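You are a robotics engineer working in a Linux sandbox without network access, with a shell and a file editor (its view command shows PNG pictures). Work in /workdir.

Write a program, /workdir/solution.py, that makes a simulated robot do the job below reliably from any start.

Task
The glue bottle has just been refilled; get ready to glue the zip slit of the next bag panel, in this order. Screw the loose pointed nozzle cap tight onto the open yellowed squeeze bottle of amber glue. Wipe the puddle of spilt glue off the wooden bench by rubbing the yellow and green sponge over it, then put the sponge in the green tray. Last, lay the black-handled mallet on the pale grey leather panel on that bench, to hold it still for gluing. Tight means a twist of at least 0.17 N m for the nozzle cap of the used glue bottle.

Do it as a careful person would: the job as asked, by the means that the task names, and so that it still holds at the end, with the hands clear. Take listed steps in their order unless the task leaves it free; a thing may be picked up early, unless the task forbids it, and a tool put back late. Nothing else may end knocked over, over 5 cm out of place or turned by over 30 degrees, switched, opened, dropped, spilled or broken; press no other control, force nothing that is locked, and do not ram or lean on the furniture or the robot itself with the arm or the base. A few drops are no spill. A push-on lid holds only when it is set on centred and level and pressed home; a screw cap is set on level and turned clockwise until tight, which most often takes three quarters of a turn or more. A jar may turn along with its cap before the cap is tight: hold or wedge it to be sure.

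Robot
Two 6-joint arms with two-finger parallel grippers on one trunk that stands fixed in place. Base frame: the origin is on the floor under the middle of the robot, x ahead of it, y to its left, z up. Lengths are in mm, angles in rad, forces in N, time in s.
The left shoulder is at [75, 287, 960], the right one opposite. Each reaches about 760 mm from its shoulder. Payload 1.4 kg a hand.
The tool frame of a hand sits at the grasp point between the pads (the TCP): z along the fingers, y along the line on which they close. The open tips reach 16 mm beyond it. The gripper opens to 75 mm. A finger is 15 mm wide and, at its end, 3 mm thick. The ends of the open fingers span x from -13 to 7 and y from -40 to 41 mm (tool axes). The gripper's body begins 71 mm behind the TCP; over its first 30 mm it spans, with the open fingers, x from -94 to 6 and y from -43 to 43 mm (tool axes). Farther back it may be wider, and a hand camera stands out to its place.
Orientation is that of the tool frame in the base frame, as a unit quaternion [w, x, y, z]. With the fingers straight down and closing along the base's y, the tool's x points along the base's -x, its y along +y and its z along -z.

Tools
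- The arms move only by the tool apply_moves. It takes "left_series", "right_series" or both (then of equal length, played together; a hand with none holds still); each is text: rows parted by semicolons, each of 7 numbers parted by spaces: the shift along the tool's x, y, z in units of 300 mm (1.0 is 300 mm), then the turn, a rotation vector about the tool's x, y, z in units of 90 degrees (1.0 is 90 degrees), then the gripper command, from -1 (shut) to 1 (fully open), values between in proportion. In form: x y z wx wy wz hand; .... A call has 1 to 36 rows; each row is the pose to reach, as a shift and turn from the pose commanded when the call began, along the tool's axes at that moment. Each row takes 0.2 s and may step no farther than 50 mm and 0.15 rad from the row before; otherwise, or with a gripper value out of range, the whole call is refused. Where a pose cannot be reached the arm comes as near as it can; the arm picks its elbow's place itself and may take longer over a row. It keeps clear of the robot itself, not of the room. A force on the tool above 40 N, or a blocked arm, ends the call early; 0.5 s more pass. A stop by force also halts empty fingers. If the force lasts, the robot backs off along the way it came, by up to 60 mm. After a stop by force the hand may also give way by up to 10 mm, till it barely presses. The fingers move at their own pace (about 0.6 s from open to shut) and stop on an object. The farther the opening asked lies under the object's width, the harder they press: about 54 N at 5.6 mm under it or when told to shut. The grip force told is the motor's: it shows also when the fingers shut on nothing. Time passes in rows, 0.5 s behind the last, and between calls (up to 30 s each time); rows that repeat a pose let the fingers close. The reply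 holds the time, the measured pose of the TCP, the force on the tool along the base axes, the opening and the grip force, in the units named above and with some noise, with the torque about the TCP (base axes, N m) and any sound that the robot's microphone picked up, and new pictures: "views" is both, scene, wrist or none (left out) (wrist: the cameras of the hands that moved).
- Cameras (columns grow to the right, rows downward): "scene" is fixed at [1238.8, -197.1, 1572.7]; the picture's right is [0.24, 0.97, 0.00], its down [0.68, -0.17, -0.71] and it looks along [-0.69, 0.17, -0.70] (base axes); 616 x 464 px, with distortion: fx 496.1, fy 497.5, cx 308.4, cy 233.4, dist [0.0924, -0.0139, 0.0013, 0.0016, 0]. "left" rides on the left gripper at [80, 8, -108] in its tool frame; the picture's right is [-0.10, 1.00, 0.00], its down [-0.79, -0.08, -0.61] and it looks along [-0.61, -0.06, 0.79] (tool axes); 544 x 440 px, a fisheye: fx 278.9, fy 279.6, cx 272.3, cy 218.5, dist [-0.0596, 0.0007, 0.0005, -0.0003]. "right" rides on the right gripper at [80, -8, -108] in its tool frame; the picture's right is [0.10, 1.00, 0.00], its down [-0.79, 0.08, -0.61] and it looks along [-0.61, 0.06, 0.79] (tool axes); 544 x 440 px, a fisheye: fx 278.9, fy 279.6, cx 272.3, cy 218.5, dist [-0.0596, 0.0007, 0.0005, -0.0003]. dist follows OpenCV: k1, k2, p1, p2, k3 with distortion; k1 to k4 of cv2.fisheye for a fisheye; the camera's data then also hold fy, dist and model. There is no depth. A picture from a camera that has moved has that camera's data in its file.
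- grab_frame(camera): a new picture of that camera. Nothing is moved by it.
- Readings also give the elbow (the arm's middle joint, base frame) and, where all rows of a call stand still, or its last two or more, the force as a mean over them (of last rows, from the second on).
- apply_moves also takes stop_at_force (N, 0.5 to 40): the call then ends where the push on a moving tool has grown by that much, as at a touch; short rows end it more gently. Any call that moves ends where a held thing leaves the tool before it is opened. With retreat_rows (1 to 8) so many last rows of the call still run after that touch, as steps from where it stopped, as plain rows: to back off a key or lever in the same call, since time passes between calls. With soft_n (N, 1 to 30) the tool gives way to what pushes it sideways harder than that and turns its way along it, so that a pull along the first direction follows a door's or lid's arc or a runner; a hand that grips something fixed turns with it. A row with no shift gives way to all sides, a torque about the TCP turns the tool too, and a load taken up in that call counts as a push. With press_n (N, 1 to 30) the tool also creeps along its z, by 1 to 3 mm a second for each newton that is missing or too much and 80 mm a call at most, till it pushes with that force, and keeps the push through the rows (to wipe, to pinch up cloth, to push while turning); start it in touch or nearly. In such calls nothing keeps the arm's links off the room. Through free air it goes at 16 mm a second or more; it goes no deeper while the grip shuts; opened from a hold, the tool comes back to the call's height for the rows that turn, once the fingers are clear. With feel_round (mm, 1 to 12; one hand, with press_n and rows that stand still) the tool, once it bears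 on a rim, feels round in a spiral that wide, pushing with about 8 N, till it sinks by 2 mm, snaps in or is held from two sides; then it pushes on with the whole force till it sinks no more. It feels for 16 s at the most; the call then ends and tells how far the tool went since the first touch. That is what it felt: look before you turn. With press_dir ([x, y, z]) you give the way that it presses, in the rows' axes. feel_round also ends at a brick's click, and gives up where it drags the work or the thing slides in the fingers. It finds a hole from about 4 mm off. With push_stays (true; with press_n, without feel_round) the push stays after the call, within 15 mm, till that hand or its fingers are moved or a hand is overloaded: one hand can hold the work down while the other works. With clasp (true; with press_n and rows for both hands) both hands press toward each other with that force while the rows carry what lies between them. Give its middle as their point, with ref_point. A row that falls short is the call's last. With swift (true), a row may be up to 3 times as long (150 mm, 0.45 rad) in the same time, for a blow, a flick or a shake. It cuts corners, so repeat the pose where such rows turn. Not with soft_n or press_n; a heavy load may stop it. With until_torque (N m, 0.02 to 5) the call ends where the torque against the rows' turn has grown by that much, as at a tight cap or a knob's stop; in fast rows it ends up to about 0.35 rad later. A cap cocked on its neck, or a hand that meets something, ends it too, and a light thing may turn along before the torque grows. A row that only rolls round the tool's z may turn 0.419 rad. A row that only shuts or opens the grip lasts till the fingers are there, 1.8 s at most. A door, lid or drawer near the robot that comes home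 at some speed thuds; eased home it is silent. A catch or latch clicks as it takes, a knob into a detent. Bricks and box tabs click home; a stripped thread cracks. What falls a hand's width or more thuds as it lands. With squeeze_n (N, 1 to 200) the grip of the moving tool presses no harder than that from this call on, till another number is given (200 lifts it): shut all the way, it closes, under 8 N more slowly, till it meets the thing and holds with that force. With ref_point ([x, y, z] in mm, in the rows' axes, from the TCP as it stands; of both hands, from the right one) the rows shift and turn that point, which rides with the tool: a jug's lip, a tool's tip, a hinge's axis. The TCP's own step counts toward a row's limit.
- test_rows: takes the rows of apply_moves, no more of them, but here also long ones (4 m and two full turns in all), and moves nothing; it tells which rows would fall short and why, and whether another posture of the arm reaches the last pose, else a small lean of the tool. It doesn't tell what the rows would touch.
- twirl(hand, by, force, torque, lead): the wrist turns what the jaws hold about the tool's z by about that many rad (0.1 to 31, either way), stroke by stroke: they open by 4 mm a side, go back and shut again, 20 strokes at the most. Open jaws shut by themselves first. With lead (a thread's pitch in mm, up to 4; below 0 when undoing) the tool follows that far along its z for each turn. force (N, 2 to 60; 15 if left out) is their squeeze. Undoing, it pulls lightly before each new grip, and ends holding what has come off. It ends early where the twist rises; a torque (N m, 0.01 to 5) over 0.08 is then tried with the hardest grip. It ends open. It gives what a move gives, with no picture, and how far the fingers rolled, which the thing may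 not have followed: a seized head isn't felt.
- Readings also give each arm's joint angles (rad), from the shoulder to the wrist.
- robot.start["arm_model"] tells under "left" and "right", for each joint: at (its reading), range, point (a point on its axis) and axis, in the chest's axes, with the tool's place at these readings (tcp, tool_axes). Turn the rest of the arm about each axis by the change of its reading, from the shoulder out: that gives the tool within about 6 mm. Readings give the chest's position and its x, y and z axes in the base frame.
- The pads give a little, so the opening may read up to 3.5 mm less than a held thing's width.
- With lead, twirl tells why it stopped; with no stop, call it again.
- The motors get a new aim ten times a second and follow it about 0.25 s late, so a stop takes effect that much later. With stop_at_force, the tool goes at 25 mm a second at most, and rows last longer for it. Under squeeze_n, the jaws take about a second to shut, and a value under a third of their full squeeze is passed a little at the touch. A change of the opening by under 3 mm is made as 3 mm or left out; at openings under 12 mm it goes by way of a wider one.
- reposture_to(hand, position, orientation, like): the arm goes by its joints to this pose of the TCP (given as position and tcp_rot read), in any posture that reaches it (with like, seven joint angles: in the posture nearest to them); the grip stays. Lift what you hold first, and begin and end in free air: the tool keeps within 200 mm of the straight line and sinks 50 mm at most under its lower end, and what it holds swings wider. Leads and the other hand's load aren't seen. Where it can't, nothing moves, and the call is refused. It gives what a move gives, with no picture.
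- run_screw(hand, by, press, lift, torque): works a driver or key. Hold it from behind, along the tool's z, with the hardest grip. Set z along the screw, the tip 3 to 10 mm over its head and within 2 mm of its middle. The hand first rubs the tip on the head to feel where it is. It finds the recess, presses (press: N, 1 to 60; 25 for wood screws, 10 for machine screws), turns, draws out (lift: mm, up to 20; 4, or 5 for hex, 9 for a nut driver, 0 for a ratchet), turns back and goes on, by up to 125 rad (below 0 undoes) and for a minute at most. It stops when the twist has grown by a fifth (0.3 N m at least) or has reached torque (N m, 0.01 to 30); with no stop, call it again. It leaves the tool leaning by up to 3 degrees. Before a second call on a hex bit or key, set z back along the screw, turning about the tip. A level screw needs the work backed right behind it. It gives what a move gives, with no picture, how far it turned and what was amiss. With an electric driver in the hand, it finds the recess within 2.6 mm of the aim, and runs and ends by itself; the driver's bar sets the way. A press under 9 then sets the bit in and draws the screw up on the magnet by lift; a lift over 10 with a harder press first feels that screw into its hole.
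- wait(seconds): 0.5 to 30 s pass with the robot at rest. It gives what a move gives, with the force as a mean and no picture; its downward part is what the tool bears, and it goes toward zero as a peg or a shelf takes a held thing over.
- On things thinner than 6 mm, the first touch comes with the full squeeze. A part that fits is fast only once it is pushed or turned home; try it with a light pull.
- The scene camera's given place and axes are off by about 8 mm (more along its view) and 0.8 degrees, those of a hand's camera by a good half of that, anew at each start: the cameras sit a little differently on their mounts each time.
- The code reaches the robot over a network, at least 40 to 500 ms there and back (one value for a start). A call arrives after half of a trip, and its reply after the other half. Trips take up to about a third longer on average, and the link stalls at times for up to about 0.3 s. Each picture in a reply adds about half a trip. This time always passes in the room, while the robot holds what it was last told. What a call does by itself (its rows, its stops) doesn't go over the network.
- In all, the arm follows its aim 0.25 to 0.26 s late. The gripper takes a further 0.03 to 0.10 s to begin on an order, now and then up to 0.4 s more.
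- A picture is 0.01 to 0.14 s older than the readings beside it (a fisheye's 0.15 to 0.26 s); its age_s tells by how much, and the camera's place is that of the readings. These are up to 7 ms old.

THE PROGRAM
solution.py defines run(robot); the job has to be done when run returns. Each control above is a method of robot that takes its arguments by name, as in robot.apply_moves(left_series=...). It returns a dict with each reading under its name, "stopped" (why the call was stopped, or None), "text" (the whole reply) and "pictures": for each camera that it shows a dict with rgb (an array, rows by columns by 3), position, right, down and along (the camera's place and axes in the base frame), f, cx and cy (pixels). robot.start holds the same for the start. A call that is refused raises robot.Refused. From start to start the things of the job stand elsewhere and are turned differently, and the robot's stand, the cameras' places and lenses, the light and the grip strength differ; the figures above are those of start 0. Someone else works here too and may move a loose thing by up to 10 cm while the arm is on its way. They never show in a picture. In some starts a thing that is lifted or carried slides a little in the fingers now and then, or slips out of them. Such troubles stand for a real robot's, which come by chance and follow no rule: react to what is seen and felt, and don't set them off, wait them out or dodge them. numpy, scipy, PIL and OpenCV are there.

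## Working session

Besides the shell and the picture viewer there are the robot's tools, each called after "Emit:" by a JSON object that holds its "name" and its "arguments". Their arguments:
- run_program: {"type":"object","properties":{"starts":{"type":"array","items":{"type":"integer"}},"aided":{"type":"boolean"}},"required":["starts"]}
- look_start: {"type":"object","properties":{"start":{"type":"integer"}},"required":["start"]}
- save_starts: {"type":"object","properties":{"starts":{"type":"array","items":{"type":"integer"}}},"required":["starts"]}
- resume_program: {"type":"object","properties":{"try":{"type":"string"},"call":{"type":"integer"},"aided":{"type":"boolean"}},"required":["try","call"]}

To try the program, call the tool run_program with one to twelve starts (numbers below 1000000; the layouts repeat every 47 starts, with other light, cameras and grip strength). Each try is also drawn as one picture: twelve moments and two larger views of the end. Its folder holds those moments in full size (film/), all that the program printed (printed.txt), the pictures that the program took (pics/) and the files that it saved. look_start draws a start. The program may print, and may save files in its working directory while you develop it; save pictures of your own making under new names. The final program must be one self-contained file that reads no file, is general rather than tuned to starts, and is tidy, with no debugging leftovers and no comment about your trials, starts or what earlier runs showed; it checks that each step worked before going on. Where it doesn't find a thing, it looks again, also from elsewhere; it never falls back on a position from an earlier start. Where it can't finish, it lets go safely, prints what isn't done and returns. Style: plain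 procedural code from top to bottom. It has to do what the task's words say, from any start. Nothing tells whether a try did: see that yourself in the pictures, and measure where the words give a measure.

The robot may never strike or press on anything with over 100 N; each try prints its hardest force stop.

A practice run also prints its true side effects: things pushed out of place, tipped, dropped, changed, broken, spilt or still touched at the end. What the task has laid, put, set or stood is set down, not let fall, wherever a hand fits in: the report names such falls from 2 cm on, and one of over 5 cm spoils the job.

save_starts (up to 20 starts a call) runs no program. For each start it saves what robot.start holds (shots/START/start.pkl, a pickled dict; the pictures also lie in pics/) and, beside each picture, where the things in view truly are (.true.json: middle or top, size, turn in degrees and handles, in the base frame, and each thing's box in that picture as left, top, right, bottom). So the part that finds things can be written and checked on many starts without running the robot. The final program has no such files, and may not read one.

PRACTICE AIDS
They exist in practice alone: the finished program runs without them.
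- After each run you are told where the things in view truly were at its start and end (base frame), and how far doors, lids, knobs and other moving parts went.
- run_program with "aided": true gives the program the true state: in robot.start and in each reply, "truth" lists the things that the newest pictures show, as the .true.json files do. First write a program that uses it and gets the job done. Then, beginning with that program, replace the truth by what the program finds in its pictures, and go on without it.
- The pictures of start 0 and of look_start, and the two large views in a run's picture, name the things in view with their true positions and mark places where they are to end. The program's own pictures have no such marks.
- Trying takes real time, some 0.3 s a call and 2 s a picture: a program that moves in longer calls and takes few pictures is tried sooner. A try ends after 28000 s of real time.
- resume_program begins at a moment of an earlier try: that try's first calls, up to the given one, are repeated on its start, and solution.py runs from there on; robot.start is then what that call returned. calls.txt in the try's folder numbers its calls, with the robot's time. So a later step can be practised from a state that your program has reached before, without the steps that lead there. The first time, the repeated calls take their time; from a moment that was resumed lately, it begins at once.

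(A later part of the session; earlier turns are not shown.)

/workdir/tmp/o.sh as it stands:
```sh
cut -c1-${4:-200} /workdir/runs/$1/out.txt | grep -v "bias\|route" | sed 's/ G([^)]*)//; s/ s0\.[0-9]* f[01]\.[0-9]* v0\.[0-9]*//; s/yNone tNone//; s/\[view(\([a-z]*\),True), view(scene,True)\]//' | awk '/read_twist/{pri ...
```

```bash
cd /workdir; cat src/f_plan.py
```

```text
# ---------------------------------------------------------------- choosing grasps and places

TURNING_LEANS = (-22, -11, 0, 12, 24, 32, 40)      # of the hand that screws the cap down, in degrees
WORK_WIDTH = 1160                  # of the stretch of bench before the robot on which things may be slid


def make_place(xy, yaw=0.0, base=0.0, cost=0.0):
    return SimpleNamespace(xy=np.array(xy, float), yaw=yaw, base=base, cost=cost)


def make_grasp(name, spot, R, width, floor, cost=0.0, shut=0):
    """A tool pose in a thing's own frame: pads round the spot, tips floor mm over its foot, from width to shut."""
    tips = np.array([(x, y, 16) for x in (-13, 7) for y in (-width / 2, width / 2)]) @ R.T
    along = (spot[2] - floor + tips[:, 2].min() + 3 * R[2, 0]) / R[2, 2]
    return SimpleNamespace(name=name, p=spot - R @ [-3, 0, along], R=R, width=width, shut=shut, cost=cost)


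def tilted(yaw, lean, roll=0):
    """Hand axes from degrees: leaning along the hand's body, and rolled sideways about that line."""
    return turn(np.radians(roll) * np.r_[heading(np.radians(yaw)), 0]) @ hand_axes(np.radians(yaw), np.radians(lean))


def raised(p, R, height):
    """A pose raised by height. A leaning hand also draws back as it rises, which keeps it within reach."""
    return p + height * UP - max(0, height - 20) * R[:, 2] * [1, 1, 0] * (R[2, 2] > -0.95), R


def pose_for(grasp, place, height=0.0):
    """The tool's pose with the grasped thing at a place, or raised over it."""
    Z = about_up(place.yaw)
    return raised(at(place.xy, place.base) + Z @ grasp.p, Z @ grasp.R, height)


def facing(grasp, xy, yaw, base=0.0, cost=0.0):
    """The place for a held thing at which the hand's body points toward yaw."""
    return make_place(xy, yaw - direction(-grasp.R[:, 0]), base, cost)


def cheapest(options, extra_cost):
    """The option with the least sum of its own cost and a further one that takes time to work out, and that sum."""
    best, least = None, np.inf
    for option in sorted(options, key=lambda option: option.cost):
        if option.cost >= least:
            break
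        cost = option.cost + extra_cost(option)
        if cost < least:
            best, least = option, cost
    return best, least


def tightness(gap):
    """What a small clearance costs."""
    return max(0.0, 22 - gap) / 5 if gap > 5 else np.inf


def descent_cost(arm, grasp, place, load, onto):
    """What the narrowest gap on the way down to a place costs, and an arm that is stretched nearly straight there."""
    q = joints_for(arm, *pose_for(grasp, place, 20))
    if q is None:
        return np.inf
    poses = [pose_for(grasp, place, height) for height in (70, 45, 20, 0)]
    gap = room(arm, poses, hand_balls(arm, grasp.width, load), (grasp.name, "bench", onto))
    return tightness(gap) + 8 * max(0.0, 0.7 - q[2])


def pick_cost(arm, grasp, place):
    """What it costs to take a thing at a place; a grasp that was tried in vain costs more."""
    failures = sum(old.name == grasp.name and np.allclose(old.R, grasp.R, atol=0.05) for old in world.tried)
    return 2 * failures + descent_cost(arm, grasp, place, None, "panel" if place.base else None)


def put_cost(arm, grasp, place, onto):
    return descent_cost(arm, grasp, place, grasp, onto)


def cap_grasps(arm, leans):
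    toward = np.degrees(bearing(arm, known("cap").xy))
    return [make_grasp("cap", np.array([0, 0, 10]), tilted(toward + skew, lean), 46, 2, abs(skew) / 40)
            for skew in sorted(range(-105, 106, 15), key=abs) for lean in leans]


def turning_grasp(lean):
    """A grasp on the screwed-on cap, high enough that the fingertips do not wedge on the bottle's shoulder."""
    return make_grasp("cap", np.array([0, 0, 10]), tilted(0, lean), 46, 5.5 - abs(lean) / 20)


def twin_bodies(arm, q, hand, press=0.0):
    """The arm's balls where they truly are, and where the robot's own collision check has them by its commands."""
    return body_balls(arm, q, hand), body_balls(arm, q + give(arm, q, -press * UP) - arm.bias, hand)


def bodies_round_cap(arm, lean):
    """The yaws at which the hand could turn the cap, clockwise, each with the arm's bodies or None if out of reach."""
    grasp, hand, bottle = turning_grasp(lean), hand_balls(arm, 40), known("bottle")
    bodies = []
    for yaw in bearing(arm, bottle.xy) + np.radians(np.arange(100, -130, -7.5)):
        low, high = (joints_for(arm, *pose_for(grasp, make_place(bottle.xy, yaw, CAP_FOOT), h)) for h in (0, 34))
        bodies.append((yaw, None if low is None or high is None else twin_bodies(arm, low, hand, 5)))
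    return bodies


def best_stroke(bodies_by_lean, others):
    """The cost, the hand's lean, the first yaw and the sweep of the best clockwise stroke beside the other arm."""
    strokes = [(np.inf, 0, 0.0, 0.0)]
    for lean, bodies in bodies_by_lean.items():
        gaps = [min(gap_between(ours, theirs[theirs[:, 4] == 0]) for ours, theirs in zip(twin, others))
                if twin and gap_between(twin[0], others[0]) > 5 else -np.inf for _, twin in bodies]
        for i, j in itertools.combinations(range(len(bodies)), 2):
            sweep = bodies[i][0] - bodies[j][0]
            if sweep > 0.3:
                cost = abs(lean) / 12 + 2 / sweep + max(0, 14 - min(gaps[i:j + 1])) / 3
                strokes.append((cost, lean, bodies[i][0], sweep))
    return min(strokes)


def best_hold(left, right):
    """A grasp round the bottle's body, from the side, that leaves the other hand room to turn the cap."""
    bottle = known("bottle")
    bodies = {lean: bodies_round_cap(right, lean) for lean in TURNING_LEANS}
    toward = np.degrees(bearing(left, bottle.xy))
    grasps = [SimpleNamespace(name="bottle", p=[0, 0, 80] - R @ [0, 0, 15], R=R, width=75, cost=abs(skew) / 40)
              for skew in range(-40, 41, 10) for R in [tilted(toward + skew, 78)]]

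    def extra_cost(grasp):
        cost = pick_cost(left, grasp, bottle)
        if cost < np.inf:
            q = joints_for(left, *pose_for(grasp, bottle))
            cost += best_stroke(bodies, twin_bodies(left, q, hand_balls(left, 62)))[0]
        return cost

    return cheapest(grasps, extra_cost)[0]


def sponge_lifts():
    return [make_grasp("sponge", np.array([0, 0, 20]), tilted(yaw, lean), 75, 10, abs(lean - 24) / 12)
            for yaw, lean in itertools.product((0, 180), (12, 20, 28, 36, 44))]


def sponge_slides():
    """Grasps that may roll sideways for more reach. They close loosely, or the higher finger would ride up."""
    return [make_grasp("sponge", np.array([0, 0, 20]), tilted(yaw, lean, roll), 75, 3,
                       abs(lean - 24) / 12 + abs(roll) / 10, shut=50)
            for yaw, lean, roll in itertools.product((0, 180), (12, 20, 28, 36), (0, -12, 12, -18, 18))]


def wiping_room(arm, grasp, places, heights):
    return room(arm, [pose_for(grasp, place, height) for place in places for height in heights],
                hand_balls(arm, 40, grasp), ("bench",))


def wiping_starts(arm, grasp, yaw):
    """Places for the sponge that together cover the glue, as far as there is room, and the share they cover."""
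    glue = spin(world.glue[::len(world.glue) // 300 + 1], -yaw)
    spots = lattice(glue.mean(0), np.ptp(glue, axis=0) / 2 + 40, 5.0).reshape(-1, 2)
    depth = -outside(glue - spots[:, None], BLOCKS["sponge"])[..., 0]
    outer = np.linalg.norm(glue - glue.mean(0), axis=1) ** 4 + 20 ** 4        # the strokes cross the inner glue anyway
    gains = np.tanh(depth.clip(0) / 7) * outer / outer.sum()                  # the sponge soaks up less near its rim
    share, places = 0.0, []
    while gains.sum(1).max() > 0.025:
        best = gains.sum(1).argmax()
        place = facing(grasp, spin(spots[best], yaw), yaw)
        if all(wiping_room(arm, grasp, [place], [height]) > 6 for height in (0, 35, 70)):
            places.append(place)
            share += gains[best].sum()
            gains = (gains - gains[best]).clip(0)
        gains[best] = 0
    return places, share


def best_wipe(arm, grasp):
    """The starting places that cover most of the glue, those nearest the bottle first, and the share they cover."""
    best, most = [], 0.0
    for skew in (0, -20, 20, -40, 40, -60, 60):
        places, share = wiping_starts(arm, grasp, bearing(arm, world.glue.mean(0)) + np.radians(skew))
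        if share > most + 0.01:
            best, most = places, share
        if most > 0.95:
            break
    return sorted(best, key=lambda place: np.linalg.norm(place.xy - known("bottle").xy)), most


def stroke_from(arm, grasp, start):
    """The other end of a rubbing stroke: over the middle of the puddle, where there is room."""
    ends = [make_place(start.xy + length * heading(angle), start.yaw)
            for length in (70, 50, 30, 15) for angle in np.radians(np.arange(0, 360, 20))]
    for end in ends:
        end.cost = (np.linalg.norm(end.xy - world.puddle.mean(0)) - 2 * np.linalg.norm(end.xy - start.xy)) / 15

    def way_cost(end):
        return tightness(wiping_room(arm, grasp, [make_place((start.xy + end.xy) / 2, end.yaw), end], [0]))

    return cheapest(ends, way_cost)[0]


def best_lookout(arm, xy):
    """The pose from which the hand's camera shows most of these places on the bench, past the hand and its load."""
    hand, toward = own_balls(arm), bearing(arm, xy.mean(0))
    centres = hand[:, :3] - arm.lens_p
    ahead = np.linalg.norm(centres, axis=1) > hand[:, 3] + 30
    tangents = np.sqrt((centres[ahead] ** 2).sum(1) - (hand[ahead, 3] + 3) ** 2)
    options = []
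    for back, skew, lean in itertools.product(range(0, 301, 50), range(-75, 76, 25), (0, 12, 24)):
        p = at(xy.mean(0) - back * heading(toward), 235)
        R = hand_axes(toward + np.radians(skew), np.radians(lean), toward)
        rays = unit((at(xy, 0) - p) @ R - arm.lens_p)
        shown = (rays @ arm.lens_R[:, 2] > 0.72) & (rays @ centres[ahead].T < tangents).all(1)
        options.append(SimpleNamespace(pose=(p, R), cost=20 * (1 - shown.mean()) + back / 120 + abs(skew) / 75))
    best = cheapest(options, lambda option: tightness(room(arm, [option.pose], hand)))[0]
    if not best:
        raise Trouble(f"the {arm.name} hand finds no place to look from")
    return best.pose


def best_spot_in_tray(arm, grasp):
    tray = known("tray")
    spots = [facing(grasp, tray.xy, bearing(arm, tray.xy) + np.radians(skew), TRAY_FLOOR, abs(skew) / 30)
             for skew in range(-90, 91, 15)]
    return cheapest(spots, lambda spot: put_cost(arm, grasp, spot, "tray"))


def shaft_grasps(spots, leans, leeway):
    """Grasps along the mallet that keep the fingers off its head and the camera off its handle.

    Each leeway mm from its centre of mass costs 1.
    """
    grasps, mallet = [], SimpleNamespace(name="mallet", xy=np.zeros(2), yaw=0.0, base=-BENCH)
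    for s, yaw, lean, roll in itertools.product(spots, (0, 180), leans, (0, -14, 14)):
        grasp = make_grasp("mallet", np.array([s, 0, 14.5]), tilted(yaw, lean, roll), 44 - abs(roll) / 2, 3,
                           lean / 30 + abs(roll) / 6 + abs(s + 52) / leeway)
        balls = bare_hand(-1, 44).copy()
        balls[:, :3] = balls[:, :3] @ grasp.R.T + grasp.p
        off_head = (np.hypot(balls[:, 0] + 109, balls[:, 2] - 15.5) - balls[:, 3]).min() - 15.5
        if off_head > 1.5 and gap_to(balls[balls[:, 4] == 0], mallet) > 7:
            grasps.append(grasp)
    return grasps


def head_grasps(leans, cost):
    """Grasps round the nearer half of the mallet's head."""
    return [make_grasp("mallet", np.array([-109, -24 * side, 15.5]), tilted(90 * side, lean, roll),
                       54 - abs(roll) / 2, 3, cost + lean / 30 + abs(roll) / 8)
            for side, lean, roll in itertools.product((-1, 1), leans, (0, -14, 14))]


def mallet_lifts():
    return shaft_grasps((-35, -52, -60), (12, 20, 28, 35, 41, 46), 12) + head_grasps((16, 25, 33, 40, 46), 3)


def mallet_slides():
    """Ways to slide the mallet: held anywhere along it or by its head, or with shut fingers hooked over the head."""
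    grasps = shaft_grasps((-63, -45, 10, 50, 95), (12, 26, 38, 47), 80) + head_grasps((16, 28, 39, 48), 1)
    for side, yaw, lean in itertools.product((-22, 22), (0, -25, 25, -45, 45), (46, 52, 58)):
        R = tilted(yaw, lean)
        grasps.append(SimpleNamespace(name="mallet", p=[-92, side, 24] - R @ [7, 0, 16], R=R, width=0, shut=0,
                                      cost=3 + lean / 30 + abs(yaw) / 30))
    return grasps


def overhang(mallet):
    """How far the ends of the mallet's head or the middle of its grip lie outside the panel."""
    return beyond("panel", mallet.xy + spin([(-109, -40), (-109, 40), (50, 0)], mallet.yaw)).max()


def rests_on_panel():
    """Places for the mallet on the panel: best along it, with head and handle on it, on the near side of its slit."""
    panel = known("panel")
    near = heading(wrapped(panel.yaw + np.pi / 2, np.pi) + np.pi)
    rests = []
    for skew, along, shift, flip in itertools.product(range(-32, 33, 8), (10, 20, 30, 40), range(-20, 41, 10),
                                                      (0, np.pi)):
        yaw = panel.yaw + flip + np.radians(skew)
        rest = make_place(panel.xy + along * heading(yaw) + shift * near, yaw, PANEL_TOP)
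        rest.cost = abs(skew) / 16 + abs(shift - 10) / 20 + abs(along - 30) / 30 + max(0, overhang(rest) + 16) / 4
        rests.append(rest)
    return [rest for rest in rests if overhang(rest) < 20]


def best_rest(arm, grasp, rests):
    return cheapest(rests, lambda rest: put_cost(arm, grasp, rest, "panel"))


def footprint(name, place):
    corners = [(x + u * length, y + v * width) for x, y, length, width, _, _ in BLOCKS[name]
               for u in (-1, 1) for v in (-1, 1)]
    return place.xy + spin(corners, place.yaw)


def best_slide(arm, lifts, slides):
    """Search a grid of places for the least sliding, with new grasps if need be, after which a lift can take the thing.

    Gives the first slide's grasp and the places along its way, or None.
    """
    thing = world.things.pop(lifts[0].name)
    hands = [hand_balls(arm, grasp.width, grasp) for grasp in slides]
    turns = (-1, 0, 1) if SYMMETRY[thing.name] else [0]
    moves = [(move, np.linalg.norm(move)) for move in itertools.product((-1, 0, 1), (-1, 0, 1), turns) if any(move)]
    front = MAP_X[np.argmax((world.weight > 0).mean(1) > 0.25)] + 10
    side = max(WORK_WIDTH / 2, np.abs(footprint(thing.name, thing)[:, 1]).max() + 10)

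    @functools.cache
    def place_at(cell):
        place = make_place(thing.xy + 40 * np.array(cell[:2]), thing.yaw + np.radians(20) * cell[2])
        x, y = footprint(thing.name, place).T
        allowed = x.min() > front and np.abs(y).max() < side and max(map(abs, cell[:2])) < 5
        return place if allowed or cell == (0, 0, 0) else None

    LOOSE, LIFTED = -1, -2
    queue = [(grasp.cost + pick_cost(arm, grasp, thing), k, (0, 0, 0), ()) for k, grasp in enumerate(slides)]
    heapq.heapify(queue)
    done, found = {(LOOSE, (0, 0, 0))}, None
    while queue and queue[0][0] < np.inf and len(done) < 150000 and not found:
        cost, hold, cell, way = heapq.heappop(queue)
        if (hold, cell) in done or not place_at(cell):
            continue
        done.add((hold, cell))
        place, way = place_at(cell), way + ((hold, cell),)
        if hold == LIFTED:
            first = itertools.takewhile(lambda state: state[0] != LOOSE, way)
            found = slides[way[0][0]], [place_at(cell) for _, cell in first]
            nexts = []
        elif hold == LOOSE:
            lift = cheapest(lifts, lambda grasp: pick_cost(arm, grasp, place))[1] - lifts[0].cost
            nexts = [(1.5 * lift, LIFTED, cell)] + [(5 + grasp.cost, k, cell) for k, grasp in enumerate(slides)]
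        else:
            grasp = slides[hold]
            gap = room(arm, [pose_for(grasp, place)], hands[hold], (thing.name, "bench"))
            if gap < 8:
                continue
            back = -unit(spin(grasp.R[:, 2], place.yaw))
            nexts = [(tightness(gap) / 2, LOOSE, cell)]
            nexts += [(far + tightness(gap) / 4, hold, tuple(a + b for a, b in zip(cell, move))) for move, far in moves
                      if grasp.width or (not move[2] and back @ move[:2] > 0.75 * far)]
        for more, *state in nexts:
            if tuple(state) not in done:
                heapq.heappush(queue, (cost + more, *state, way))
    world.things[thing.name] = thing
    return found
```

```bash
cd /workdir; cat src/g_steps.py
```

```text
# ---------------------------------------------------------------- taking and putting

# The squeeze in N for each thing, and the least and most opening in mm that tell it is properly held.
GRIPS = {"cap": (60, 27.5, 34), "bottle": (20, 50, 68), "sponge": (15, 22, 62), "mallet": (200, 9, 34)}
BOTTLE_WEIGHT, MALLET_WEIGHT = 2.0, 4.0
TIGHT = 0.28                       # N m beyond the wrist's friction: the 0.17 asked for and a margin for noise


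def look_both(arm):
    """Views from the hand's camera and the scene's; from the hand's alone if it cannot be located."""
    view = look(arm)
    return [view, look_from_scene()] if view.located else [view]


def look_for(arm, *names):
    """Look for these things again. Tells how much has changed round the hand, in mm."""
    return check_on(names, look_both(arm))


def lower(arm, grasp, place, heights):
    """Steer down over a place, unless something stops the hand. Tells by how many mm the tool ends over its goal."""
    before = np.inf
    for height in heights:
        steer(arm, *pose_for(grasp, place, height))
        above = tool_pose(arm)[0][2] - pose_for(grasp, place, height)[0][2]
        if above > max(8, before + 3):
            break
        before = above
    return tool_pose(arm)[0][2] - pose_for(grasp, place)[0][2]


def rise(arm, height=70):
    """Draw the hand straight up out of where it is, as far as the arm reaches."""
    poses = [raised(*tool_pose(arm), h) for h in (8, 20, 32, 45, 70) if h <= height]
    poses = list(itertools.takewhile(lambda pose: joints_for(arm, *pose, 0.02) is not None, poses))
    if poses:
        drive(arm, poses)


def holds(arm, name):
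    return GRIPS[name][1] <= opening(arm) <= GRIPS[name][2]


def shut_on(arm, grasp):
    """Close the fingers on a thing, which from then on counts as part of the hand, held as the hand really stands."""
    set_grip(arm, grasp.shut, GRIPS[grasp.name][0])
    thing, (p, R) = world.things.pop(grasp.name), tool_pose(arm)
    foot, tilt = (at(thing.xy, thing.base) - p) @ R, rotvec(pose_for(grasp, thing)[1].T @ R)[1]
    foot[1] = -grasp.p @ grasp.R[:, 1]
    arm.load, arm.source = copy.copy(grasp), thing
    arm.load.R = grasp.R @ turn([0, tilt, 0])
    arm.load.p = -arm.load.R @ foot
    if grasp.width and not holds(arm, grasp.name):
        let_go(arm, thing)
        world.tried.append(grasp)
        raise Trouble(f"the fingers did not close properly on the {grasp.name}")


def take(arm, name, choose):
    """Grasp a thing as choose() says, looking again on the way down in case it has been moved."""
    for _ in range(4):
        thing, grasp = known(name), choose()
        if not grasp:
            raise Trouble(f"the {arm.name} hand has no way to grasp the {name}")
        set_grip(arm, grasp.width)
        travel(arm, *pose_for(grasp, thing, 70))
        if look_for(arm, name) > 25 or pick_cost(arm, grasp, thing) == np.inf:
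            continue
        lower(arm, grasp, thing, (55, 42))
        if look_for(arm, name) > 15:
            rise(arm, 32)
            continue
        if lower(arm, grasp, thing, (30, 20, 10, 4, 0, 0)) > (4 if name == "cap" else 6):
            world.tried.append(grasp)
            raise Trouble(f"the fingers met something on the way down to the {name}")
        return shut_on(arm, grasp)
    raise Trouble(f"the {name} does not stay where it was seen")


def held_place(arm):
    """Where the held thing is, going by the tool's pose."""
    p, R = tool_pose(arm)
    Z = R @ arm.load.R.T
    foot = p - Z @ arm.load.p
    return make_place(foot[:2], direction(Z[:, 0]), foot[2] - BENCH)


def let_go(arm, place):
    """Open the fingers on a thing that stands at a place."""
    grasp, arm.load, arm.burden = arm.load, None, 0.0
    yaw = place.yaw if SYMMETRY[grasp.name] else 0.0
    world.things[grasp.name] = SimpleNamespace(name=grasp.name, xy=place.xy, yaw=yaw, base=place.base)
    set_grip(arm, grasp.width)


def check_hold(arm):
    if not holds(arm, arm.load.name):
        raise Trouble(f"the {arm.load.name} has slipped in the fingers")


def set_down(arm, place):
    """Lower the held thing from over a place till it rests there, let go and draw back."""
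    if lower(arm, arm.load, place, (50, 35, 20, 10, 4, 1)) > 20:
        raise Trouble(f"the {arm.load.name} met something on the way down")
    arm.burden = 0.0
    drive(arm, [pose_for(arm.load, place)], press=1)
    now = held_place(arm)
    let_go(arm, make_place(now.xy, now.yaw, place.base))
    rise(arm)


def carry_over(arm, onto, choose, height=70):
    """Bring the held thing over the place that choose() gives on another thing, which may get moved meanwhile."""
    for _ in range(4):
        place = choose()
        if not place:
            raise Trouble(f"the {arm.load.name} cannot be brought to the {onto}")
        travel(arm, *pose_for(arm.load, place, height))
        check_hold(arm)
        if look_for(arm, onto) < 15:
            return choose() or place
    raise Trouble(f"the {onto} does not stay where it was seen")


def slide(arm, places):
    """Slide the held thing over the bench through these places, and leave it there."""
    grasp = arm.load
    poses = [pose_for(grasp, place) for place in places]
    drive(arm, [pose for a, b in zip(poses, poses[1:]) for pose in between(a, b, 14)], press=1, rub=2, step=14)
    steer(arm, *poses[-1])
    now = held_place(arm)
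    let_go(arm, make_place(now.xy, now.yaw))
    rise(arm)
    look_for(arm, grasp.name)


def pick_up(arm, lifts, slides):
    """Take a thing by the best of the lifts, after sliding it over the bench if none is good where it lies."""
    name, plan = lifts[0].name, SimpleNamespace(way=None)

    def choose():
        lift, cost = cheapest(lifts, lambda grasp: pick_cost(arm, grasp, known(name)))
        found = cost > lifts[0].cost + 5 and not known(name).base and best_slide(arm, lifts, slides)
        grasp, plan.way = found or (lift, None)
        return grasp

    for _ in range(5):
        take(arm, name, choose)
        if not plan.way:
            return
        slide(arm, plan.way)
    raise Trouble(f"the {name} could not be slid to where it can be lifted")


def usable(grasps, later_cost):
    """The grasps that can go on to do what is needed, with the cost of that added, best first."""
    for grasp in grasps:
        grasp.cost += later_cost(grasp)
    grasps = sorted((grasp for grasp in grasps if grasp.cost < np.inf), key=lambda grasp: grasp.cost)
    if not grasps:
        raise Trouble("no grasp reaches the place where the thing is needed")
    return [grasp for grasp in grasps if grasp.cost < grasps[0].cost + 5]


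# ---------------------------------------------------------------- the cap

def cap_in_hand(arm, view):
    """Where a view from the hand shows the held cap's foot, in the tool's frame."""
    p, R = view.p - view.R @ arm.lens_R.T @ arm.lens_p, view.R @ arm.lens_R.T
    frame, view = R @ arm.load.R.T, copy.copy(view)
    view.free = np.ones_like(view.light)
    return (fit_round([view], CAP, p - frame @ arm.load.p, 6, frame, frame.T[:2])[0] - p) @ R


def check_cap_on(views):
    if not cap_on_bottle(views):
        raise Trouble("the cap is not seen on the bottle")


def centre_on_cap(views):
    """Refine the capped bottle's place by the cap's outline. Tells the cap's height."""
    check_cap_on(views)
    foot = fit_round(views, CAP, at(known("bottle").xy, CAP_FOOT + 3), 8, ways=np.eye(3))[0]
    known("bottle").xy = known("cap").xy = foot[:2]
    return foot[2] - BENCH


def cap_stroke(arm, leans):
    """The hand's lean, its first yaw and the sweep of the best stroke for turning the cap on the bottle."""
    other = other_arm(arm)
    cost, lean, first, sweep = best_stroke({lean: bodies_round_cap(arm, lean) for lean in leans},
                                           twin_bodies(other, true_joints(other), own_balls(other)))
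    if cost == np.inf:
        raise Trouble("there is no room to turn the cap")
    return lean, first, sweep


def find_neck(arm, place):
    """Lower the held cap over the neck, trying a little aside if it lands on the rim. Tells how high it sits."""
    middle = place.xy
    for aside in ((0, 0), (-2, 0), (2, 0), (0, 2), (0, -2), (-4, 0), (4, 0)):
        place.xy = middle + spin(aside, direction(-tool_pose(arm)[1][:, 0]))
        seat = lower(arm, arm.load, place, (22, 18, 15, 12, 8, 4, 2))
        if seat < 9:
            return seat
        drive(arm, [pose_for(arm.load, place, 22)])
    raise Trouble("the cap did not go over the neck")


def set_cap_on(arm):
    """Put the cap on the bottle's neck and give it a first turn."""
    lean = cap_stroke(arm, (14, 24, 32))[0]
    pick_up(arm, cap_grasps(arm, [lean]), cap_grasps(arm, (-12, 0, 14, 30, 45)))
    grasp = arm.load
    gripped = cap_in_hand(arm, snap(arm))
    grasp.p = (grasp.p - grasp.R @ gripped) / 2
    rise(arm)

    def check_grasp(view):
        check_hold(arm)
        if np.linalg.norm(cap_in_hand(arm, view) - gripped) > 2.5:
            raise Trouble("the cap has slid in the fingers")

    def neck():
        return facing(grasp, known("bottle").xy, cap_stroke(arm, [lean])[1], CAP_FOOT)

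    lower(arm, grasp, carry_over(arm, "bottle", neck, 34), (30, 26))
    view = look(arm)
    check_grasp(view)
    if refind("bottle", [view]) > 8:
        raise Trouble("the bottle has moved")
    start, sweep = neck(), min(3.3, cap_stroke(arm, [lean])[2])
    seat = find_neck(arm, start)
    check_grasp(snap(arm))
    turns = [make_place(start.xy, start.yaw - angle, CAP_FOOT + seat) for angle in np.arange(0, sweep, 0.1)]
    drive(arm, [pose_for(grasp, turns[0])], press=12)
    drive(arm, [pose_for(grasp, place) for place in turns[1:]], press=12)
    drive(arm, [pose_for(grasp, turns[-1], -1)])
    let_go(arm, make_place(start.xy, 0, CAP_FOOT))
    world.screwed = sweep
    rise(arm, 45)


def hold_bottle(arm, other):
    """Grasp the bottle's body from the side. The camera sees no bench from there, so it looks from above first."""
    bottle = known("bottle")
    set_grip(arm, 75)
    for _ in range(4):
        grasp = best_hold(arm, other)
        if not grasp:
            raise Trouble("the left hand has no way to hold the bottle")
        yaw = direction(grasp.R[:, 2])
        R = hand_axes(yaw, np.radians(50))
        spots = [at(bottle.xy - back * heading(yaw), 190) for back in (150, 190, 230, 270)]
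        travel(arm, next((p for p in spots if joints_for(arm, p, R) is not None), spots[-1]), R)
        views = look_both(arm)
        if check_on(["bottle"], views) < 15:
            break
    known("cap").base = centre_on_cap(views)
    travel(arm, *pose_for(grasp, bottle, 70))
    lower(arm, grasp, bottle, (55, 42))
    centre_on_cap([sort_pixels(snap(arm)), look_from_scene()])
    world.tried.append(grasp)
    if lower(arm, grasp, bottle, (30, 20, 12, 5, 0, 0)) > 6:
        raise Trouble("the fingers met something on the way down to the bottle")
    set_grip(arm, 0, GRIPS["bottle"][0])
    if not holds(arm, "bottle"):
        raise Trouble("the fingers did not close properly on the bottle")


def read_twist(arm):
    """The torque against a clockwise turn, as the motors tell it."""
    return world.read[arm.name + "_torque"][2]


def screw_down(arm):
    """Turn the cap on the held bottle, stroke by stroke, till it resists with TIGHT in two grips running."""
    lean, first, sweep = cap_stroke(arm, TURNING_LEANS)
    grasp, sweep, cap = turning_grasp(lean), min(sweep, 1.7), known("cap")

    def pose(angle, height=0.0):
        return pose_for(grasp, make_place(cap.xy, first - angle, CAP_FOOT), height)

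    def swing(start, end, press=0.0):
        drive(arm, [pose(a) for a in np.linspace(start, end, 2 + int(abs(end - start) / 0.11))[1:]], press)

    def regrip(start, end):
        drive(arm, [pose(start)])
        set_grip(arm, 40)
        swing(start, end)
        steer(arm, *pose(end))
        if abs(tool_pose(arm)[0][2] - pose(end)[0][2]) > 2.5:
            steer(arm, *pose(end))
        set_grip(arm, 0, GRIPS["cap"][0])
        if not holds(arm, "cap"):
            raise Trouble("the fingers did not close properly on the cap")

    set_grip(arm, grasp.width)
    travel(arm, *pose(0, 34))
    fit_upright(cap, look_both(arm), 8)
    if lower(arm, grasp, make_place(cap.xy, first, CAP_FOOT), (34, 24, 14, 6, 0, 0)) > 6:
        raise Trouble("the fingers met something on the way down to the cap")
    twists = []
    for start in np.arange(4) * sweep / 4:          # an empty stroke shows the wrist's own friction
        swing(start, start + sweep / 4)
        twists.append(read_twist(arm))
    angle, turned, firm_grips = sweep, 0.0, 0
    while firm_grips < 2:
        if turned > 4 * np.pi:
            raise Trouble("the cap turns without getting tight")
        regrip(angle, 0)
        angle, firm = 0.0, False
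        while angle < sweep - 0.04 and not firm:
            lately = max(twists[-3:]) - np.median(twists)
            step = min(0.3 if lately < 0.07 else 0.12 if lately < 0.15 else 0.05, 0.1 + turned, sweep - angle)
            swing(angle, angle + step, press=5)
            angle, turned, world.screwed = angle + step, turned + step, world.screwed + step
            twists.append(read_twist(arm))
            firm = twists[-1] - np.percentile(twists, 40) > TIGHT
        firm_grips = firm_grips + 1 if firm else 0
    if world.screwed < 2 * np.pi:
        while world.screwed > -1:
            regrip(angle, sweep)
            swing(sweep, 0)
            angle, world.screwed = 0.0, world.screwed - sweep
        world.screwed = 0.0
        raise Trouble("the cap jammed too early and has been undone")
    drive(arm, [tool_pose(arm)])
    set_grip(arm, grasp.width)
    rise(arm, 32)


def shift_off_puddle(arm):
    """Set the held bottle a little aside if it stands so close to the glue that it is in the sponge's way."""
    bottle, (p, R) = known("bottle"), tool_pose(arm)
    if world.puddle is None or cdist([bottle.xy], world.puddle).min() > 44:
        return
    others = [thing for thing in world.things.values() if thing.name not in ("bottle", "cap")]
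    for skew in np.radians((0, -25, 25, -50, 50)):
        shift = np.r_[28 * heading(direction(bottle.xy - world.puddle.mean(0)) + skew), 0]
        foot = np.array([[*at(bottle.xy, 0) + shift, 32]])
        hand_gap = room(arm, [(p + shift, R)], own_balls(arm), ("bottle", "cap"))
        if hand_gap > 8 and all(gap_to(foot, thing) > 8 for thing in others):
            arm.burden = BOTTLE_WEIGHT
            drive(arm, [(p + 4 * UP, R)] + [(p + part * shift + 8 * UP, R) for part in (0, 0.3, 0.7, 1)])
            steer(arm, p + shift + 4 * UP, R)
            steer(arm, p + shift + UP, R)
            arm.burden = 0.0
            drive(arm, [(p + shift, R)], press=1)
            bottle.xy = known("cap").xy = bottle.xy + (tool_pose(arm)[0] - p)[:2]
            return


def tighten_cap():
    """Set the cap on with the right hand, and screw it down while the left one holds the bottle."""
    left, right = world.arms["left"], world.arms["right"]
    if not capped():
        set_cap_on(right)
    go_to_lookout(right)
    hold_bottle(left, right)
    screw_down(right)
    go_to_lookout(right)
    shift_off_puddle(left)
    set_grip(left, 75)
    rise(left)
    go_to_lookout(left, 0)
    views = look_both(left)
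    refind("bottle", views)
    check_cap_on(views)


# ---------------------------------------------------------------- the spill and the sponge

def hold_sponge(arm, later_cost):
    if not arm.load:
        pick_up(arm, usable(sponge_lifts(), later_cost), sponge_slides())
        rise(arm)
        check_hold(arm)


def rub(arm, starts):
    """Press the sponge down at each of these places and rub it inward and back, so that no glue is pushed outward."""
    grasp = arm.load
    for start in starts:
        travel(arm, *pose_for(grasp, start, 70))
        check_hold(arm)
        if start is starts[0] and look_for(arm) > 10:
            return
        if lower(arm, grasp, start, (45, 30, 18, 8, 0)) > 15:
            raise Trouble("the sponge met something on the way down")
        end = stroke_from(arm, grasp, start) or start
        here, there = pose_for(grasp, start), pose_for(grasp, end)
        drive(arm, [here] * 3, press=4)
        drive(arm, between(here, there, 6) + between(there, here, 6) + between(here, there, 6), press=4, rub=2)
        rise(arm, 45)


def glue_left(arm):
    """The places in and round the puddle at which the hand's camera or the scene's shows glue."""
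    xy = lattice(world.puddle.mean(0), 130, 2.0).reshape(-1, 2)
    xy = xy[cdist(xy, world.puddle[::7]).min(1) < 45]
    travel(arm, *best_lookout(arm, xy[::23]))
    view = look(arm)
    go_to_lookout(arm)
    left = xy[np.any([glue_shown([view], xy) > 0.1 for view in [view] * view.located + [look_from_scene()]], 0)]
    return left[(cdist(left, left) < 4.5).sum(1) > 4]


def wipe_spill():
    """Rub the sponge over the glue till the cameras show none, or only a trace that it cannot get at."""
    arm = world.arms["left"]
    if world.puddle is None:
        raise Trouble("the puddle has not been found")
    shares = {}

    def later_cost(grasp):
        lean = round(grasp.R[2, 2], 2)
        if lean not in shares:
            shares[lean] = best_wipe(arm, grasp)[1]
        return 40 * (1 - shares[lean]) + best_spot_in_tray(arm, grasp)[1]

    for rounds_left in range(5, -1, -1):
        world.glue = glue_left(arm)
        if not len(world.glue) or not rounds_left:
            break
        hold_sponge(arm, later_cost)
        starts, share = best_wipe(arm, arm.load)
        if share < 0.15:
            break
        rub(arm, starts)
    if len(world.glue) > 0.08 * len(world.puddle):
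        raise Trouble("some glue is still on the bench")
    if len(world.glue):
        print(f"A trace of glue, about {4 * len(world.glue)} square mm, could not be wiped up.")


def sponge_in_tray(views):
    """Whether any of the views shows the sponge's yellow foam inside the green tray."""
    xy = known("tray").xy + spin(lattice(0, 66, 2.0), known("tray").yaw)
    return any((votes([view], "foam", xy, 14) > 0.3).sum() > 80 for view in views)


def store_sponge():
    """Set the sponge down in the middle of the tray."""
    arm = world.arms["left"]
    if arm.load or "sponge" in world.things:
        hold_sponge(arm, lambda grasp: best_spot_in_tray(arm, grasp)[1])
        set_down(arm, carry_over(arm, "tray", lambda: best_spot_in_tray(arm, arm.load)[0]))
    views = [look(arm), look_from_scene()]
    go_to_lookout(arm)
    world.things.pop("sponge", None)
    if not sponge_in_tray(views + [look(arm)]):
        raise Trouble("the sponge is not in the tray")


# ---------------------------------------------------------------- the mallet

def lay_mallet():
    """Lay the mallet along the panel."""
    arm = world.arms["right"]
    rests = rests_on_panel()
    pick_up(arm, usable(mallet_lifts(), lambda grasp: best_rest(arm, grasp, rests)[1]), mallet_slides())
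    arm.burden = MALLET_WEIGHT
    rise(arm)
    check_hold(arm)
    set_down(arm, carry_over(arm, "panel", lambda: best_rest(arm, arm.load, rests_on_panel())[0]))
    go_to_lookout(arm, 1)
    views = [look(arm), look_from_scene()]
    go_to_lookout(arm)
    refind("panel", views)
    refind("mallet", views)
    if overhang(known("mallet")) > 12:
        raise Trouble("the mallet does not lie fully on the panel")


# ---------------------------------------------------------------- the job

def free_hand(arm):
    """Put back what the hand still holds, open it and draw it clear."""
    if arm.load and opening(arm) < 5:
        arm.load, arm.burden = None, 0.0
    if arm.load:
        rise(arm, 20)
        travel(arm, *pose_for(arm.load, arm.source, 70))
        set_down(arm, arm.source)
    else:
        set_grip(arm, min(75, max(46, opening(arm) + 16)))
        rise(arm, 45)
    go_to_lookout(arm)


def free_hands():
    """Free both hands; one that cannot be freed at once gets more turns after the other."""
    waiting = [world.arms["right"], world.arms["left"]] * 3
    while waiting:
        arm = waiting.pop(0)
        with contextlib.suppress(Trouble, world.robot.Refused):
            free_hand(arm)
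            waiting = [other for other in waiting if other is not arm]


def attempt(step):
    """Do a step. If it goes wrong, free the hands, look where everything is now and begin it again."""
    for tries_left in range(4, -1, -1):
        try:
            return step()
        except (Trouble, world.robot.Refused) as trouble:
            print(f"{trouble}; " + ("trying again" if tries_left else "giving up"))
            free_hands()
            if not tries_left:
                raise
            look_round()


def run(robot):
    set_up(robot)
    steps = [(tighten_cap, "screwing the cap tight"), (wipe_spill, "wiping up the glue"),
             (store_sponge, "putting the sponge in the tray"), (lay_mallet, "laying the mallet on the panel")]
    try:
        attempt(lambda: take_stock(survey()))
        while steps:
            attempt(steps[0][0])
            steps.pop(0)
        print("Done: cap tight, spill wiped, sponge in the tray, mallet on the panel.")
    except (Trouble, robot.Refused) as trouble:
        print(f"Stopped because {trouble}. Not done: {', '.join(text for _, text in steps)}.")
```

```bash
cd /workdir; sh tmp/o.sh 049_start568 | grep -v "best_wipe\|^ " | cut -c1-220 | head -70; ls runs/049_start568 runs/049_start568/film; cat tmp/v.py
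```

```text
[12] take_stock  -> None bottleP([ 443.2 -197.3] 0 b0) true 
arr1893 4.7s
[12] cap_stroke  -> [14, 2.01, 3.67]  
[16] check_on [cap]  -> 0.69 cap=0.87/0.75 bot=0.25/0.78 tra=0.57 pan=0.90 spo=0.92 mal=0.61/0.75 | cap:0.87/0.75 now P([ 497.8 -347.2] 0 b0) true
[18] lower right P([ 497.8 -347.2] 0 b0) [55, 42] -> 41.53 tcp[ 492.2 -346.4   60.8] op46.1 F[-1.0, 0.4, 1.6]  
[20] check_on [cap]  -> 0.20 cap=0.85/0.76 bot=0.22/0.80 tra=0.57 pan=0.90 spo=0.92 mal=0.60/0.77 | cap:0.85/0.76 now P([ 498.  -347.3] 0 b0) true
[26] lower right P([ 498.  -347.3] 0 b0) [30, 20, 10, 0] -> -0.40 tcp[ 492.7 -347.4   18.8] op46.1 F[-1.4, 1.1, 1.0]  
[27] shut_on right -> None tcp[ 492.8 -347.    18.5] op30.2 F[1.0, 0.4, 2.4]  
[28] cap_in_hand  -> [-0.7  0.3 19.2] None 
[29] cap_stroke  -> [14, 2.01, 3.67]  
[30] check_hold right -> None tcp[ 446.2 -203.6  162.6] op30.2 F[-2.8, -1.2, -0.1] 
[32] check_on [bottle]  -> 0.65 bot=0.40/0.78 tra=0.54 pan=0.91 spo=0.91 mal=0.65/0.80 | bot:0.43/0.78 now P([ 442.7 -197.7] 0 b0) true  
[32] cap_stroke  -> [14, 2.01, 3.67]  
[34] lower right P([ 442.7 -197.7] 121 b106) [30, 26] -> 26.55 tcp[ 444.6 -203.7  151.1] op30.2 F[-0.3, -0.7, 0.1]  
[35] check_hold right -> None tcp[ 444.2 -202.4  151.2] op30.2 F[-0.3, -0.7, 0.1] 
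[35] cap_in_hand  -> [-0.8  0.3 19.3] None 
[35] cap_stroke  -> [14, 2.01, 3.67]  
[35] cap_stroke  -> [14, 2.01, 3.67]  
[42] lower right P([ 442.4 -197.5] 121 b106) [22, 18, 15, 2] -> 4.58 tcp[ 445.2 -201.5  129.1] op30.2 F[-1.0, 0.1, 3.6]  
[42] find_neck  -> 4.58  
[43] check_hold right -> None tcp[ 445.2 -201.5  129.1] op30.2 F[-1.0, 0.1, 3.6] 
[43] cap_in_hand  -> [-0.9  0.3 19.3] None 
[47] let_go right P([ 442.4 -197.5] 0 b106) -> None tcp[ 440.3 -192.   127.7] op46.3 F[0.0, -0.1, -2.3] 
[50] best_hold  ->  
[53] check_on [bottle]  -> 1.15 bot=0.34/0.72 tra=0.57 pan=0.90 spo=0.92 mal=0.57/0.76 | bot:0.35/0.73 now P([ 443.2 -196.7] 0 b0) true  
[53] cap_on_bottle  -> True P([ 443.2 -196.7] 0 b106) 
[53] centre_on_cap  -> 108.00 P([ 443.5 -196.4] 0 b106) 
[56] lower left P([ 443.5 -196.4] 0 b0) [55, 42] -> 41.89 tcp[ 425.5 -163.5  125. ] op75.0 F[-1.7, 3.4, 1.6]  
[58] cap_on_bottle  -> True P([ 443.5 -196.4] 0 b108) 
[58] centre_on_cap  -> 108.25 P([ 443.7 -197.2] 0 b108) 
[64] lower left P([ 443.7 -197.2] 0 b0) [30, 20, 12, 0] -> -0.17 tcp[ 437.3 -183.7   82.9] op75.0 F[-0.2, 0.8, 2.1]  
[65] hold_bottle left right -> None tcp[ 437.8 -184.5   84.4] op56.6 F[-0.5, 0.5, 2.8] 1.9s
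[65] cap_stroke  -> [-11, -0.87, 0.92]  
[75] lower right P([ 444.5 -196.7] -50 b106) [34, 24, 14, 0] -> -0.99 tcp[ 445.3 -195.5  128.2] op46.3 F[0.7, -0.3, -0.7]  
0.00 0.03 0.03 0.01 0.08 0.11 0.06 0.05 0.07 0.12 0.11 0.03 0.07 0.06 0.06 0.10 0.01 0.09 0.07 0.05 0.09 0.07 0.07 0.08 0.06 0.06 0.23 0.27 0.32 0.32 0.33 0.41 0.40 [152] shift_off_puddle left -> None tcp[ 437.2 -185.4  
[157] cap_on_bottle  -> True P([ 443.6 -197.9] 0 b108) 
[161] glue_left  -> arr2063  
[161] usable  -> [G(sponge p[-6.  0. 27.] z[ 0.34  0.   -0.94] c1.8),, G(sponge p[-7.  0. 27.] z[ 0.47  0.   -0.88] c2.3), G(sponge p[10. -0. 26.] z[
[161] best_slide  -> [G(sponge p[-6.  2. 28.] z[ 0.34 -0.2  -0.92] c1.5), [P([598.4 158.7] 75 b0), P([558.4 158.7] 55 b0)]]  
[165] check_on [sponge]  -> 0.00 spo=0.91 bot=0.19/0.80 tra=0.52 pan=0.90 mal=0.65/0.82 | spo:0.88/1.00 now P([598.4 158.7] 75 b0) true  
[167] lower left P([598.4 158.7] 75 b0) [55, 42] -> 39.24 tcp[587.2 148.2  67.1] op75.0 F[-5.7, 1.6, 0.3]  
[169] check_on [sponge]  -> 0.00 spo=0.89 bot=0.18/0.62 tra!0.50 pan=0.90 mal=0.65/0.81 | spo:0.86/1.00 tra:0.61/1.00 now P([598.4 158.7] 75 b0) tr
[175] lower left P([598.4 158.7] 75 b0) [30, 20, 10, 0] -> 1.38 tcp[594.1 152.9  29.2] op75.0 F[10.3, -4.1, -1.1]  
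[177] anchor left -> None adrift False 
the left arm stopped: stopped in row 2 (left hand): the held thing left the tool; the commanded pose is now the measured one; trying again
[196] cap_on_bottle  -> True None 
[196] take_stock  -> None bottleP([ 443.7 -197.5] 0 b0) true 
arr2063 5.3s
[200] glue_left  -> arr2022  
[200] usable  -> [G(sponge p[-7.  0. 27.] z[ 0.47  0.   -0.88] c2.1),, G(sponge p[-6.  0. 27.] z[ 0.34  0.   -0.94] c2.1), G(sponge p[10. -0. 26.] z[
[200] best_slide  -> [G(sponge p[-6.  2. 28.] z[ 0.34 -0.2  -0.92] c1.5), [P([598.4 158.7] 75 b0), P([558.4 158.7] 55 b0)]]  
the sponge is not where it was; trying again
[223] cap_on_bottle  -> True None 
[223] take_stock  -> None bottleP([ 443.8 -197.4] 0 b0) true 
arr2022 4.9s
[227] glue_left  -> arr2063  
[227] usable  -> [G(sponge p[-7.  0. 27.] z[ 0.47  0.   -0.88] c2.2),, G(sponge p[-6.  0. 27.] z[ 0.34  0.   -0.94] c2.3), G(sponge p[10. -0. 26.] z[
[227] best_slide  -> [G(sponge p[-6.  2. 28.] z[ 0.34 -0.2  -0.92] c1.5), [P([598.4 158.7] 75 b0), P([558.4 158.7] 55 b0)]]  
the sponge is not where it was; trying again
[250] cap_on_bottle  -> True None 
[250] take_stock  -> None bottleP([ 443.7 -197.6] 0 b0) true 
arr2063 5.0s
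[254] glue_left  -> arr2073  
[254] usable  -> [G(sponge p[-6.  0. 27.] z[ 0.34  0.   -0.94] c1.5),, G(sponge p[-7.  0. 27.] z[ 0.47  0.   -0.88] c2.0), G(sponge p[10. -0. 26.] z[
[254] best_slide  -> [G(sponge p[-6.  2. 28.] z[ 0.34 -0.2  -0.92] c1.5), [P([598.4 158.7] 75 b0), P([558.4 158.7] 55 b0)]]  
the sponge is not where it was; trying again
[277] cap_on_bottle  -> True None 
[277] take_stock  -> None bottleP([ 443.6 -197.8] 0 b0) true 
arr2073 4.9s
[281] glue_left  -> arr2071  
runs/049_start568:
calls.txt
film
film.png
log.pkl
out.txt
pics
printed.txt
solution.py

runs/049_start568/film:
00_0s.png
01_45s.png
02_76s.png
03_113s.png
04_156s.png
05_220s.png
06_294s.png
07_368s.png
08_449s.png
09_507s.png
10_562s.png
11_605s.png
exec(open('/workdir/tmp/off.py').read())
L=loadlog(sys.argv[1]); ims=[]
for c in sys.argv[2:]:
    v=L['by'][int(c)]; im=cv2.resize(v.rgb[:,:,::-1],(544,440)); cv2.putText(im,f'{v.name} {v.call}',(4,14),0,0.5,(0,0,255),1); ims.append(im)
grid(ims,min(3,len(ims)))
```

```bash
cd /workdir; cat src/c_move.py
```

```text
# ---------------------------------------------------------------- moving

STIFFNESS = np.array([70, 70, 70, 20, 20, 20.0])      # of the joints, N m per rad
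DRAG = np.array([2, 11, 5, 3.5, 3.5, 4]) / 1000       # rad by which friction makes each joint trail


def note(reply):
    world.read.update({key: value for key, value in reply.items() if key != "pictures"})
    return reply


def anchor(arm):
    """After a move that ended early the commanded pose is in doubt. Set it anew, if the robot can."""
    x, y, z, w = Rotation.from_matrix(arm.aim[1]).as_quat()
    with contextlib.suppress(world.robot.Refused):
        note(world.robot.reposture_to(hand=arm.name, position=arm.aim[0].tolist(), orientation=[w, x, y, z],
                                      like=world.read[arm.name + "_joint angles"]))
        arm.adrift = False


def play(arm, poses, **options):
    """Send poses (as the arm reads them) as rows, in as many calls as it takes."""
    for first in range(0, len(poses), 36):
        (p0, R0), part = arm.aim, poses[first:first + 36]
        rows = [np.r_[R0.T @ (p - p0) / 300, rotvec(R0.T @ R) / (np.pi / 2), arm.grip] for p, R in part]
        text = "; ".join(" ".join(f"{v:.5f}" for v in row) for row in rows)
        reply = note(world.robot.apply_moves(**{arm.name + "_series": text}, **options))
        arm.aim, early = part[-1], reply["stopped"] or "out of reach" in reply["text"]
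        if early:
            arm.aim, arm.aimed, arm.trail, arm.adrift = read_pose(arm), read_joints(arm), np.zeros(6), True
        if arm.adrift:
            anchor(arm)
        if reply["stopped"] or (early and np.linalg.norm(pose_gap(*arm.aim, *poses[-1])) > 70):
            raise Trouble(f"the {arm.name} arm stopped: {reply['stopped'] or 'it could get no farther'}")


def set_grip(arm, width, squeeze=200):
    """Open or shut the fingers to a width in mm (0 shuts them on whatever is there)."""
    arm.grip = 2 * width / 75 - 1
    play(arm, [arm.aim] * 4, squeeze_n=squeeze)


def between(start, end, step):
    """Poses along the straight line from one pose to another, without the first."""
    shift, twist = end[0] - start[0], rotvec(end[1] @ start[1].T)
    n = int(max(np.linalg.norm(shift) / step, np.linalg.norm(twist) / min(0.13, step / 150))) + 1
    return [(start[0] + shift * k / n, turn(twist * k / n) @ start[1]) for k in range(1, n + 1)]


def need_joints(arm, p, R):
    q = joints_for(arm, p, R, 0.02)
    if q is None:
        raise Trouble(f"the {arm.name} hand cannot reach {np.round(p)}")
    return q


def give(arm, q, force=(0, 0, 0)):
    """How far beyond q the soft joints have to be aimed to bear the load and to press with a force."""
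    p, _, points, axes = chain(arm, q)
    return np.cross(axes, p - points) @ (force + arm.burden * UP) / 1000 / STIFFNESS


def go(arm, aims, step):
    """Aim the joints at these true angles in turn, by straight lines in rows of at most step mm."""
    poses = [arm.aim]
    for q in aims:
        arm.aimed, arm.trail = q - arm.bias, np.clip(arm.trail + q - arm.bias - arm.aimed, -DRAG, DRAG)
        poses += between(poses[-1], chain(arm, arm.aimed)[:2], step)
    play(arm, poses[1:] + poses[-1:])


def steer(arm, p, R):
    """Step to a pose near by. What friction and load made the arm miss by last time is allowed for."""
    q, now = need_joints(arm, p, R), true_joints(arm)
    missed = arm.aimed - read_joints(arm) - arm.trail - give(arm, now)
    trail = np.where(np.abs(q - now) > 0.0008, np.sign(q - now) * DRAG, arm.trail)
    go(arm, [q + trail + 0.75 * missed + give(arm, q)], 15)


def drive(arm, poses, press=0.0, rub=0.0, step=20):
    """Follow poses while pressing down with so many newtons, and pushing along the way with rub."""
    qs, aims = [true_joints(arm)] + [need_joints(arm, *pose) for pose in poses], []
    for a, b in zip(qs, qs[1:]):
        along = (chain(arm, b)[0] - chain(arm, a)[0]) * [1, 1, 0]
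        force = rub * along / max(3.0, np.linalg.norm(along)) - press * UP
        aims.append(b + give(arm, b, force) + DRAG * np.clip((b - a) / 0.002, -1, 1))
    go(arm, aims, step)


def joint_line(a, b, step):
    """Joint angles from a to b, without a, so close that tool and load move about step mm from one to the next."""
    n = int(np.abs(b - a) @ [600, 500, 400, 280, 230, 150] * 0.6 / step) + 1
    return np.linspace(a, b, n + 1)[1:]


def route(arm, start, goal):
    """The lowest clear way between two postures, as the postures at its corners."""
    hand, others = own_balls(arm), other_balls(arm)

    def gap(q):
        balls = body_balls(arm, q, hand)
        return min(clearance(balls), gap_between(balls, others))

    ends = [(gap(q), chain(arm, q)[0]) for q in (start, goal)]
    ways = []
    for lift in (0, 0.07, 0.14, 0.22, 0.3, 0.4, 0.52, 0.65):
        corners = [q - [0, lift, 0, 0, 0, 0] for q in (start, goal) if lift] + [goal]
        path = np.vstack([joint_line(a, b, 14) for a, b in zip([start] + corners, corners)])
        gaps = np.array([gap(q) for q in path])
        wanted = [min(32, *(g + 0.15 * np.linalg.norm(chain(arm, q)[0] - p) for g, p in ends)) - 4 for q in path]
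        if gaps.min() > min(2.0, ends[0][0] - 3):
            ways.append(((gaps - wanted).min(), corners))
            if ways[-1][0] >= 0:
                break
    if not ways:
        raise Trouble(f"the {arm.name} hand finds no clear way to {np.round(ends[1][1])}")
    return max(ways, key=lambda way: way[0])[1]


def travel(arm, p, R):
    """Go to a pose by a way that keeps clear of everything."""
    start = true_joints(arm)
    corners = route(arm, start, need_joints(arm, p, R))
    aims = []
    for a, b in zip([start] + corners, corners):
        aims += [q + give(arm, q) for q in joint_line(a, b, 22 if arm.load else 34)]
        aims += aims[-1:] * 2
    go(arm, aims, 48)
```

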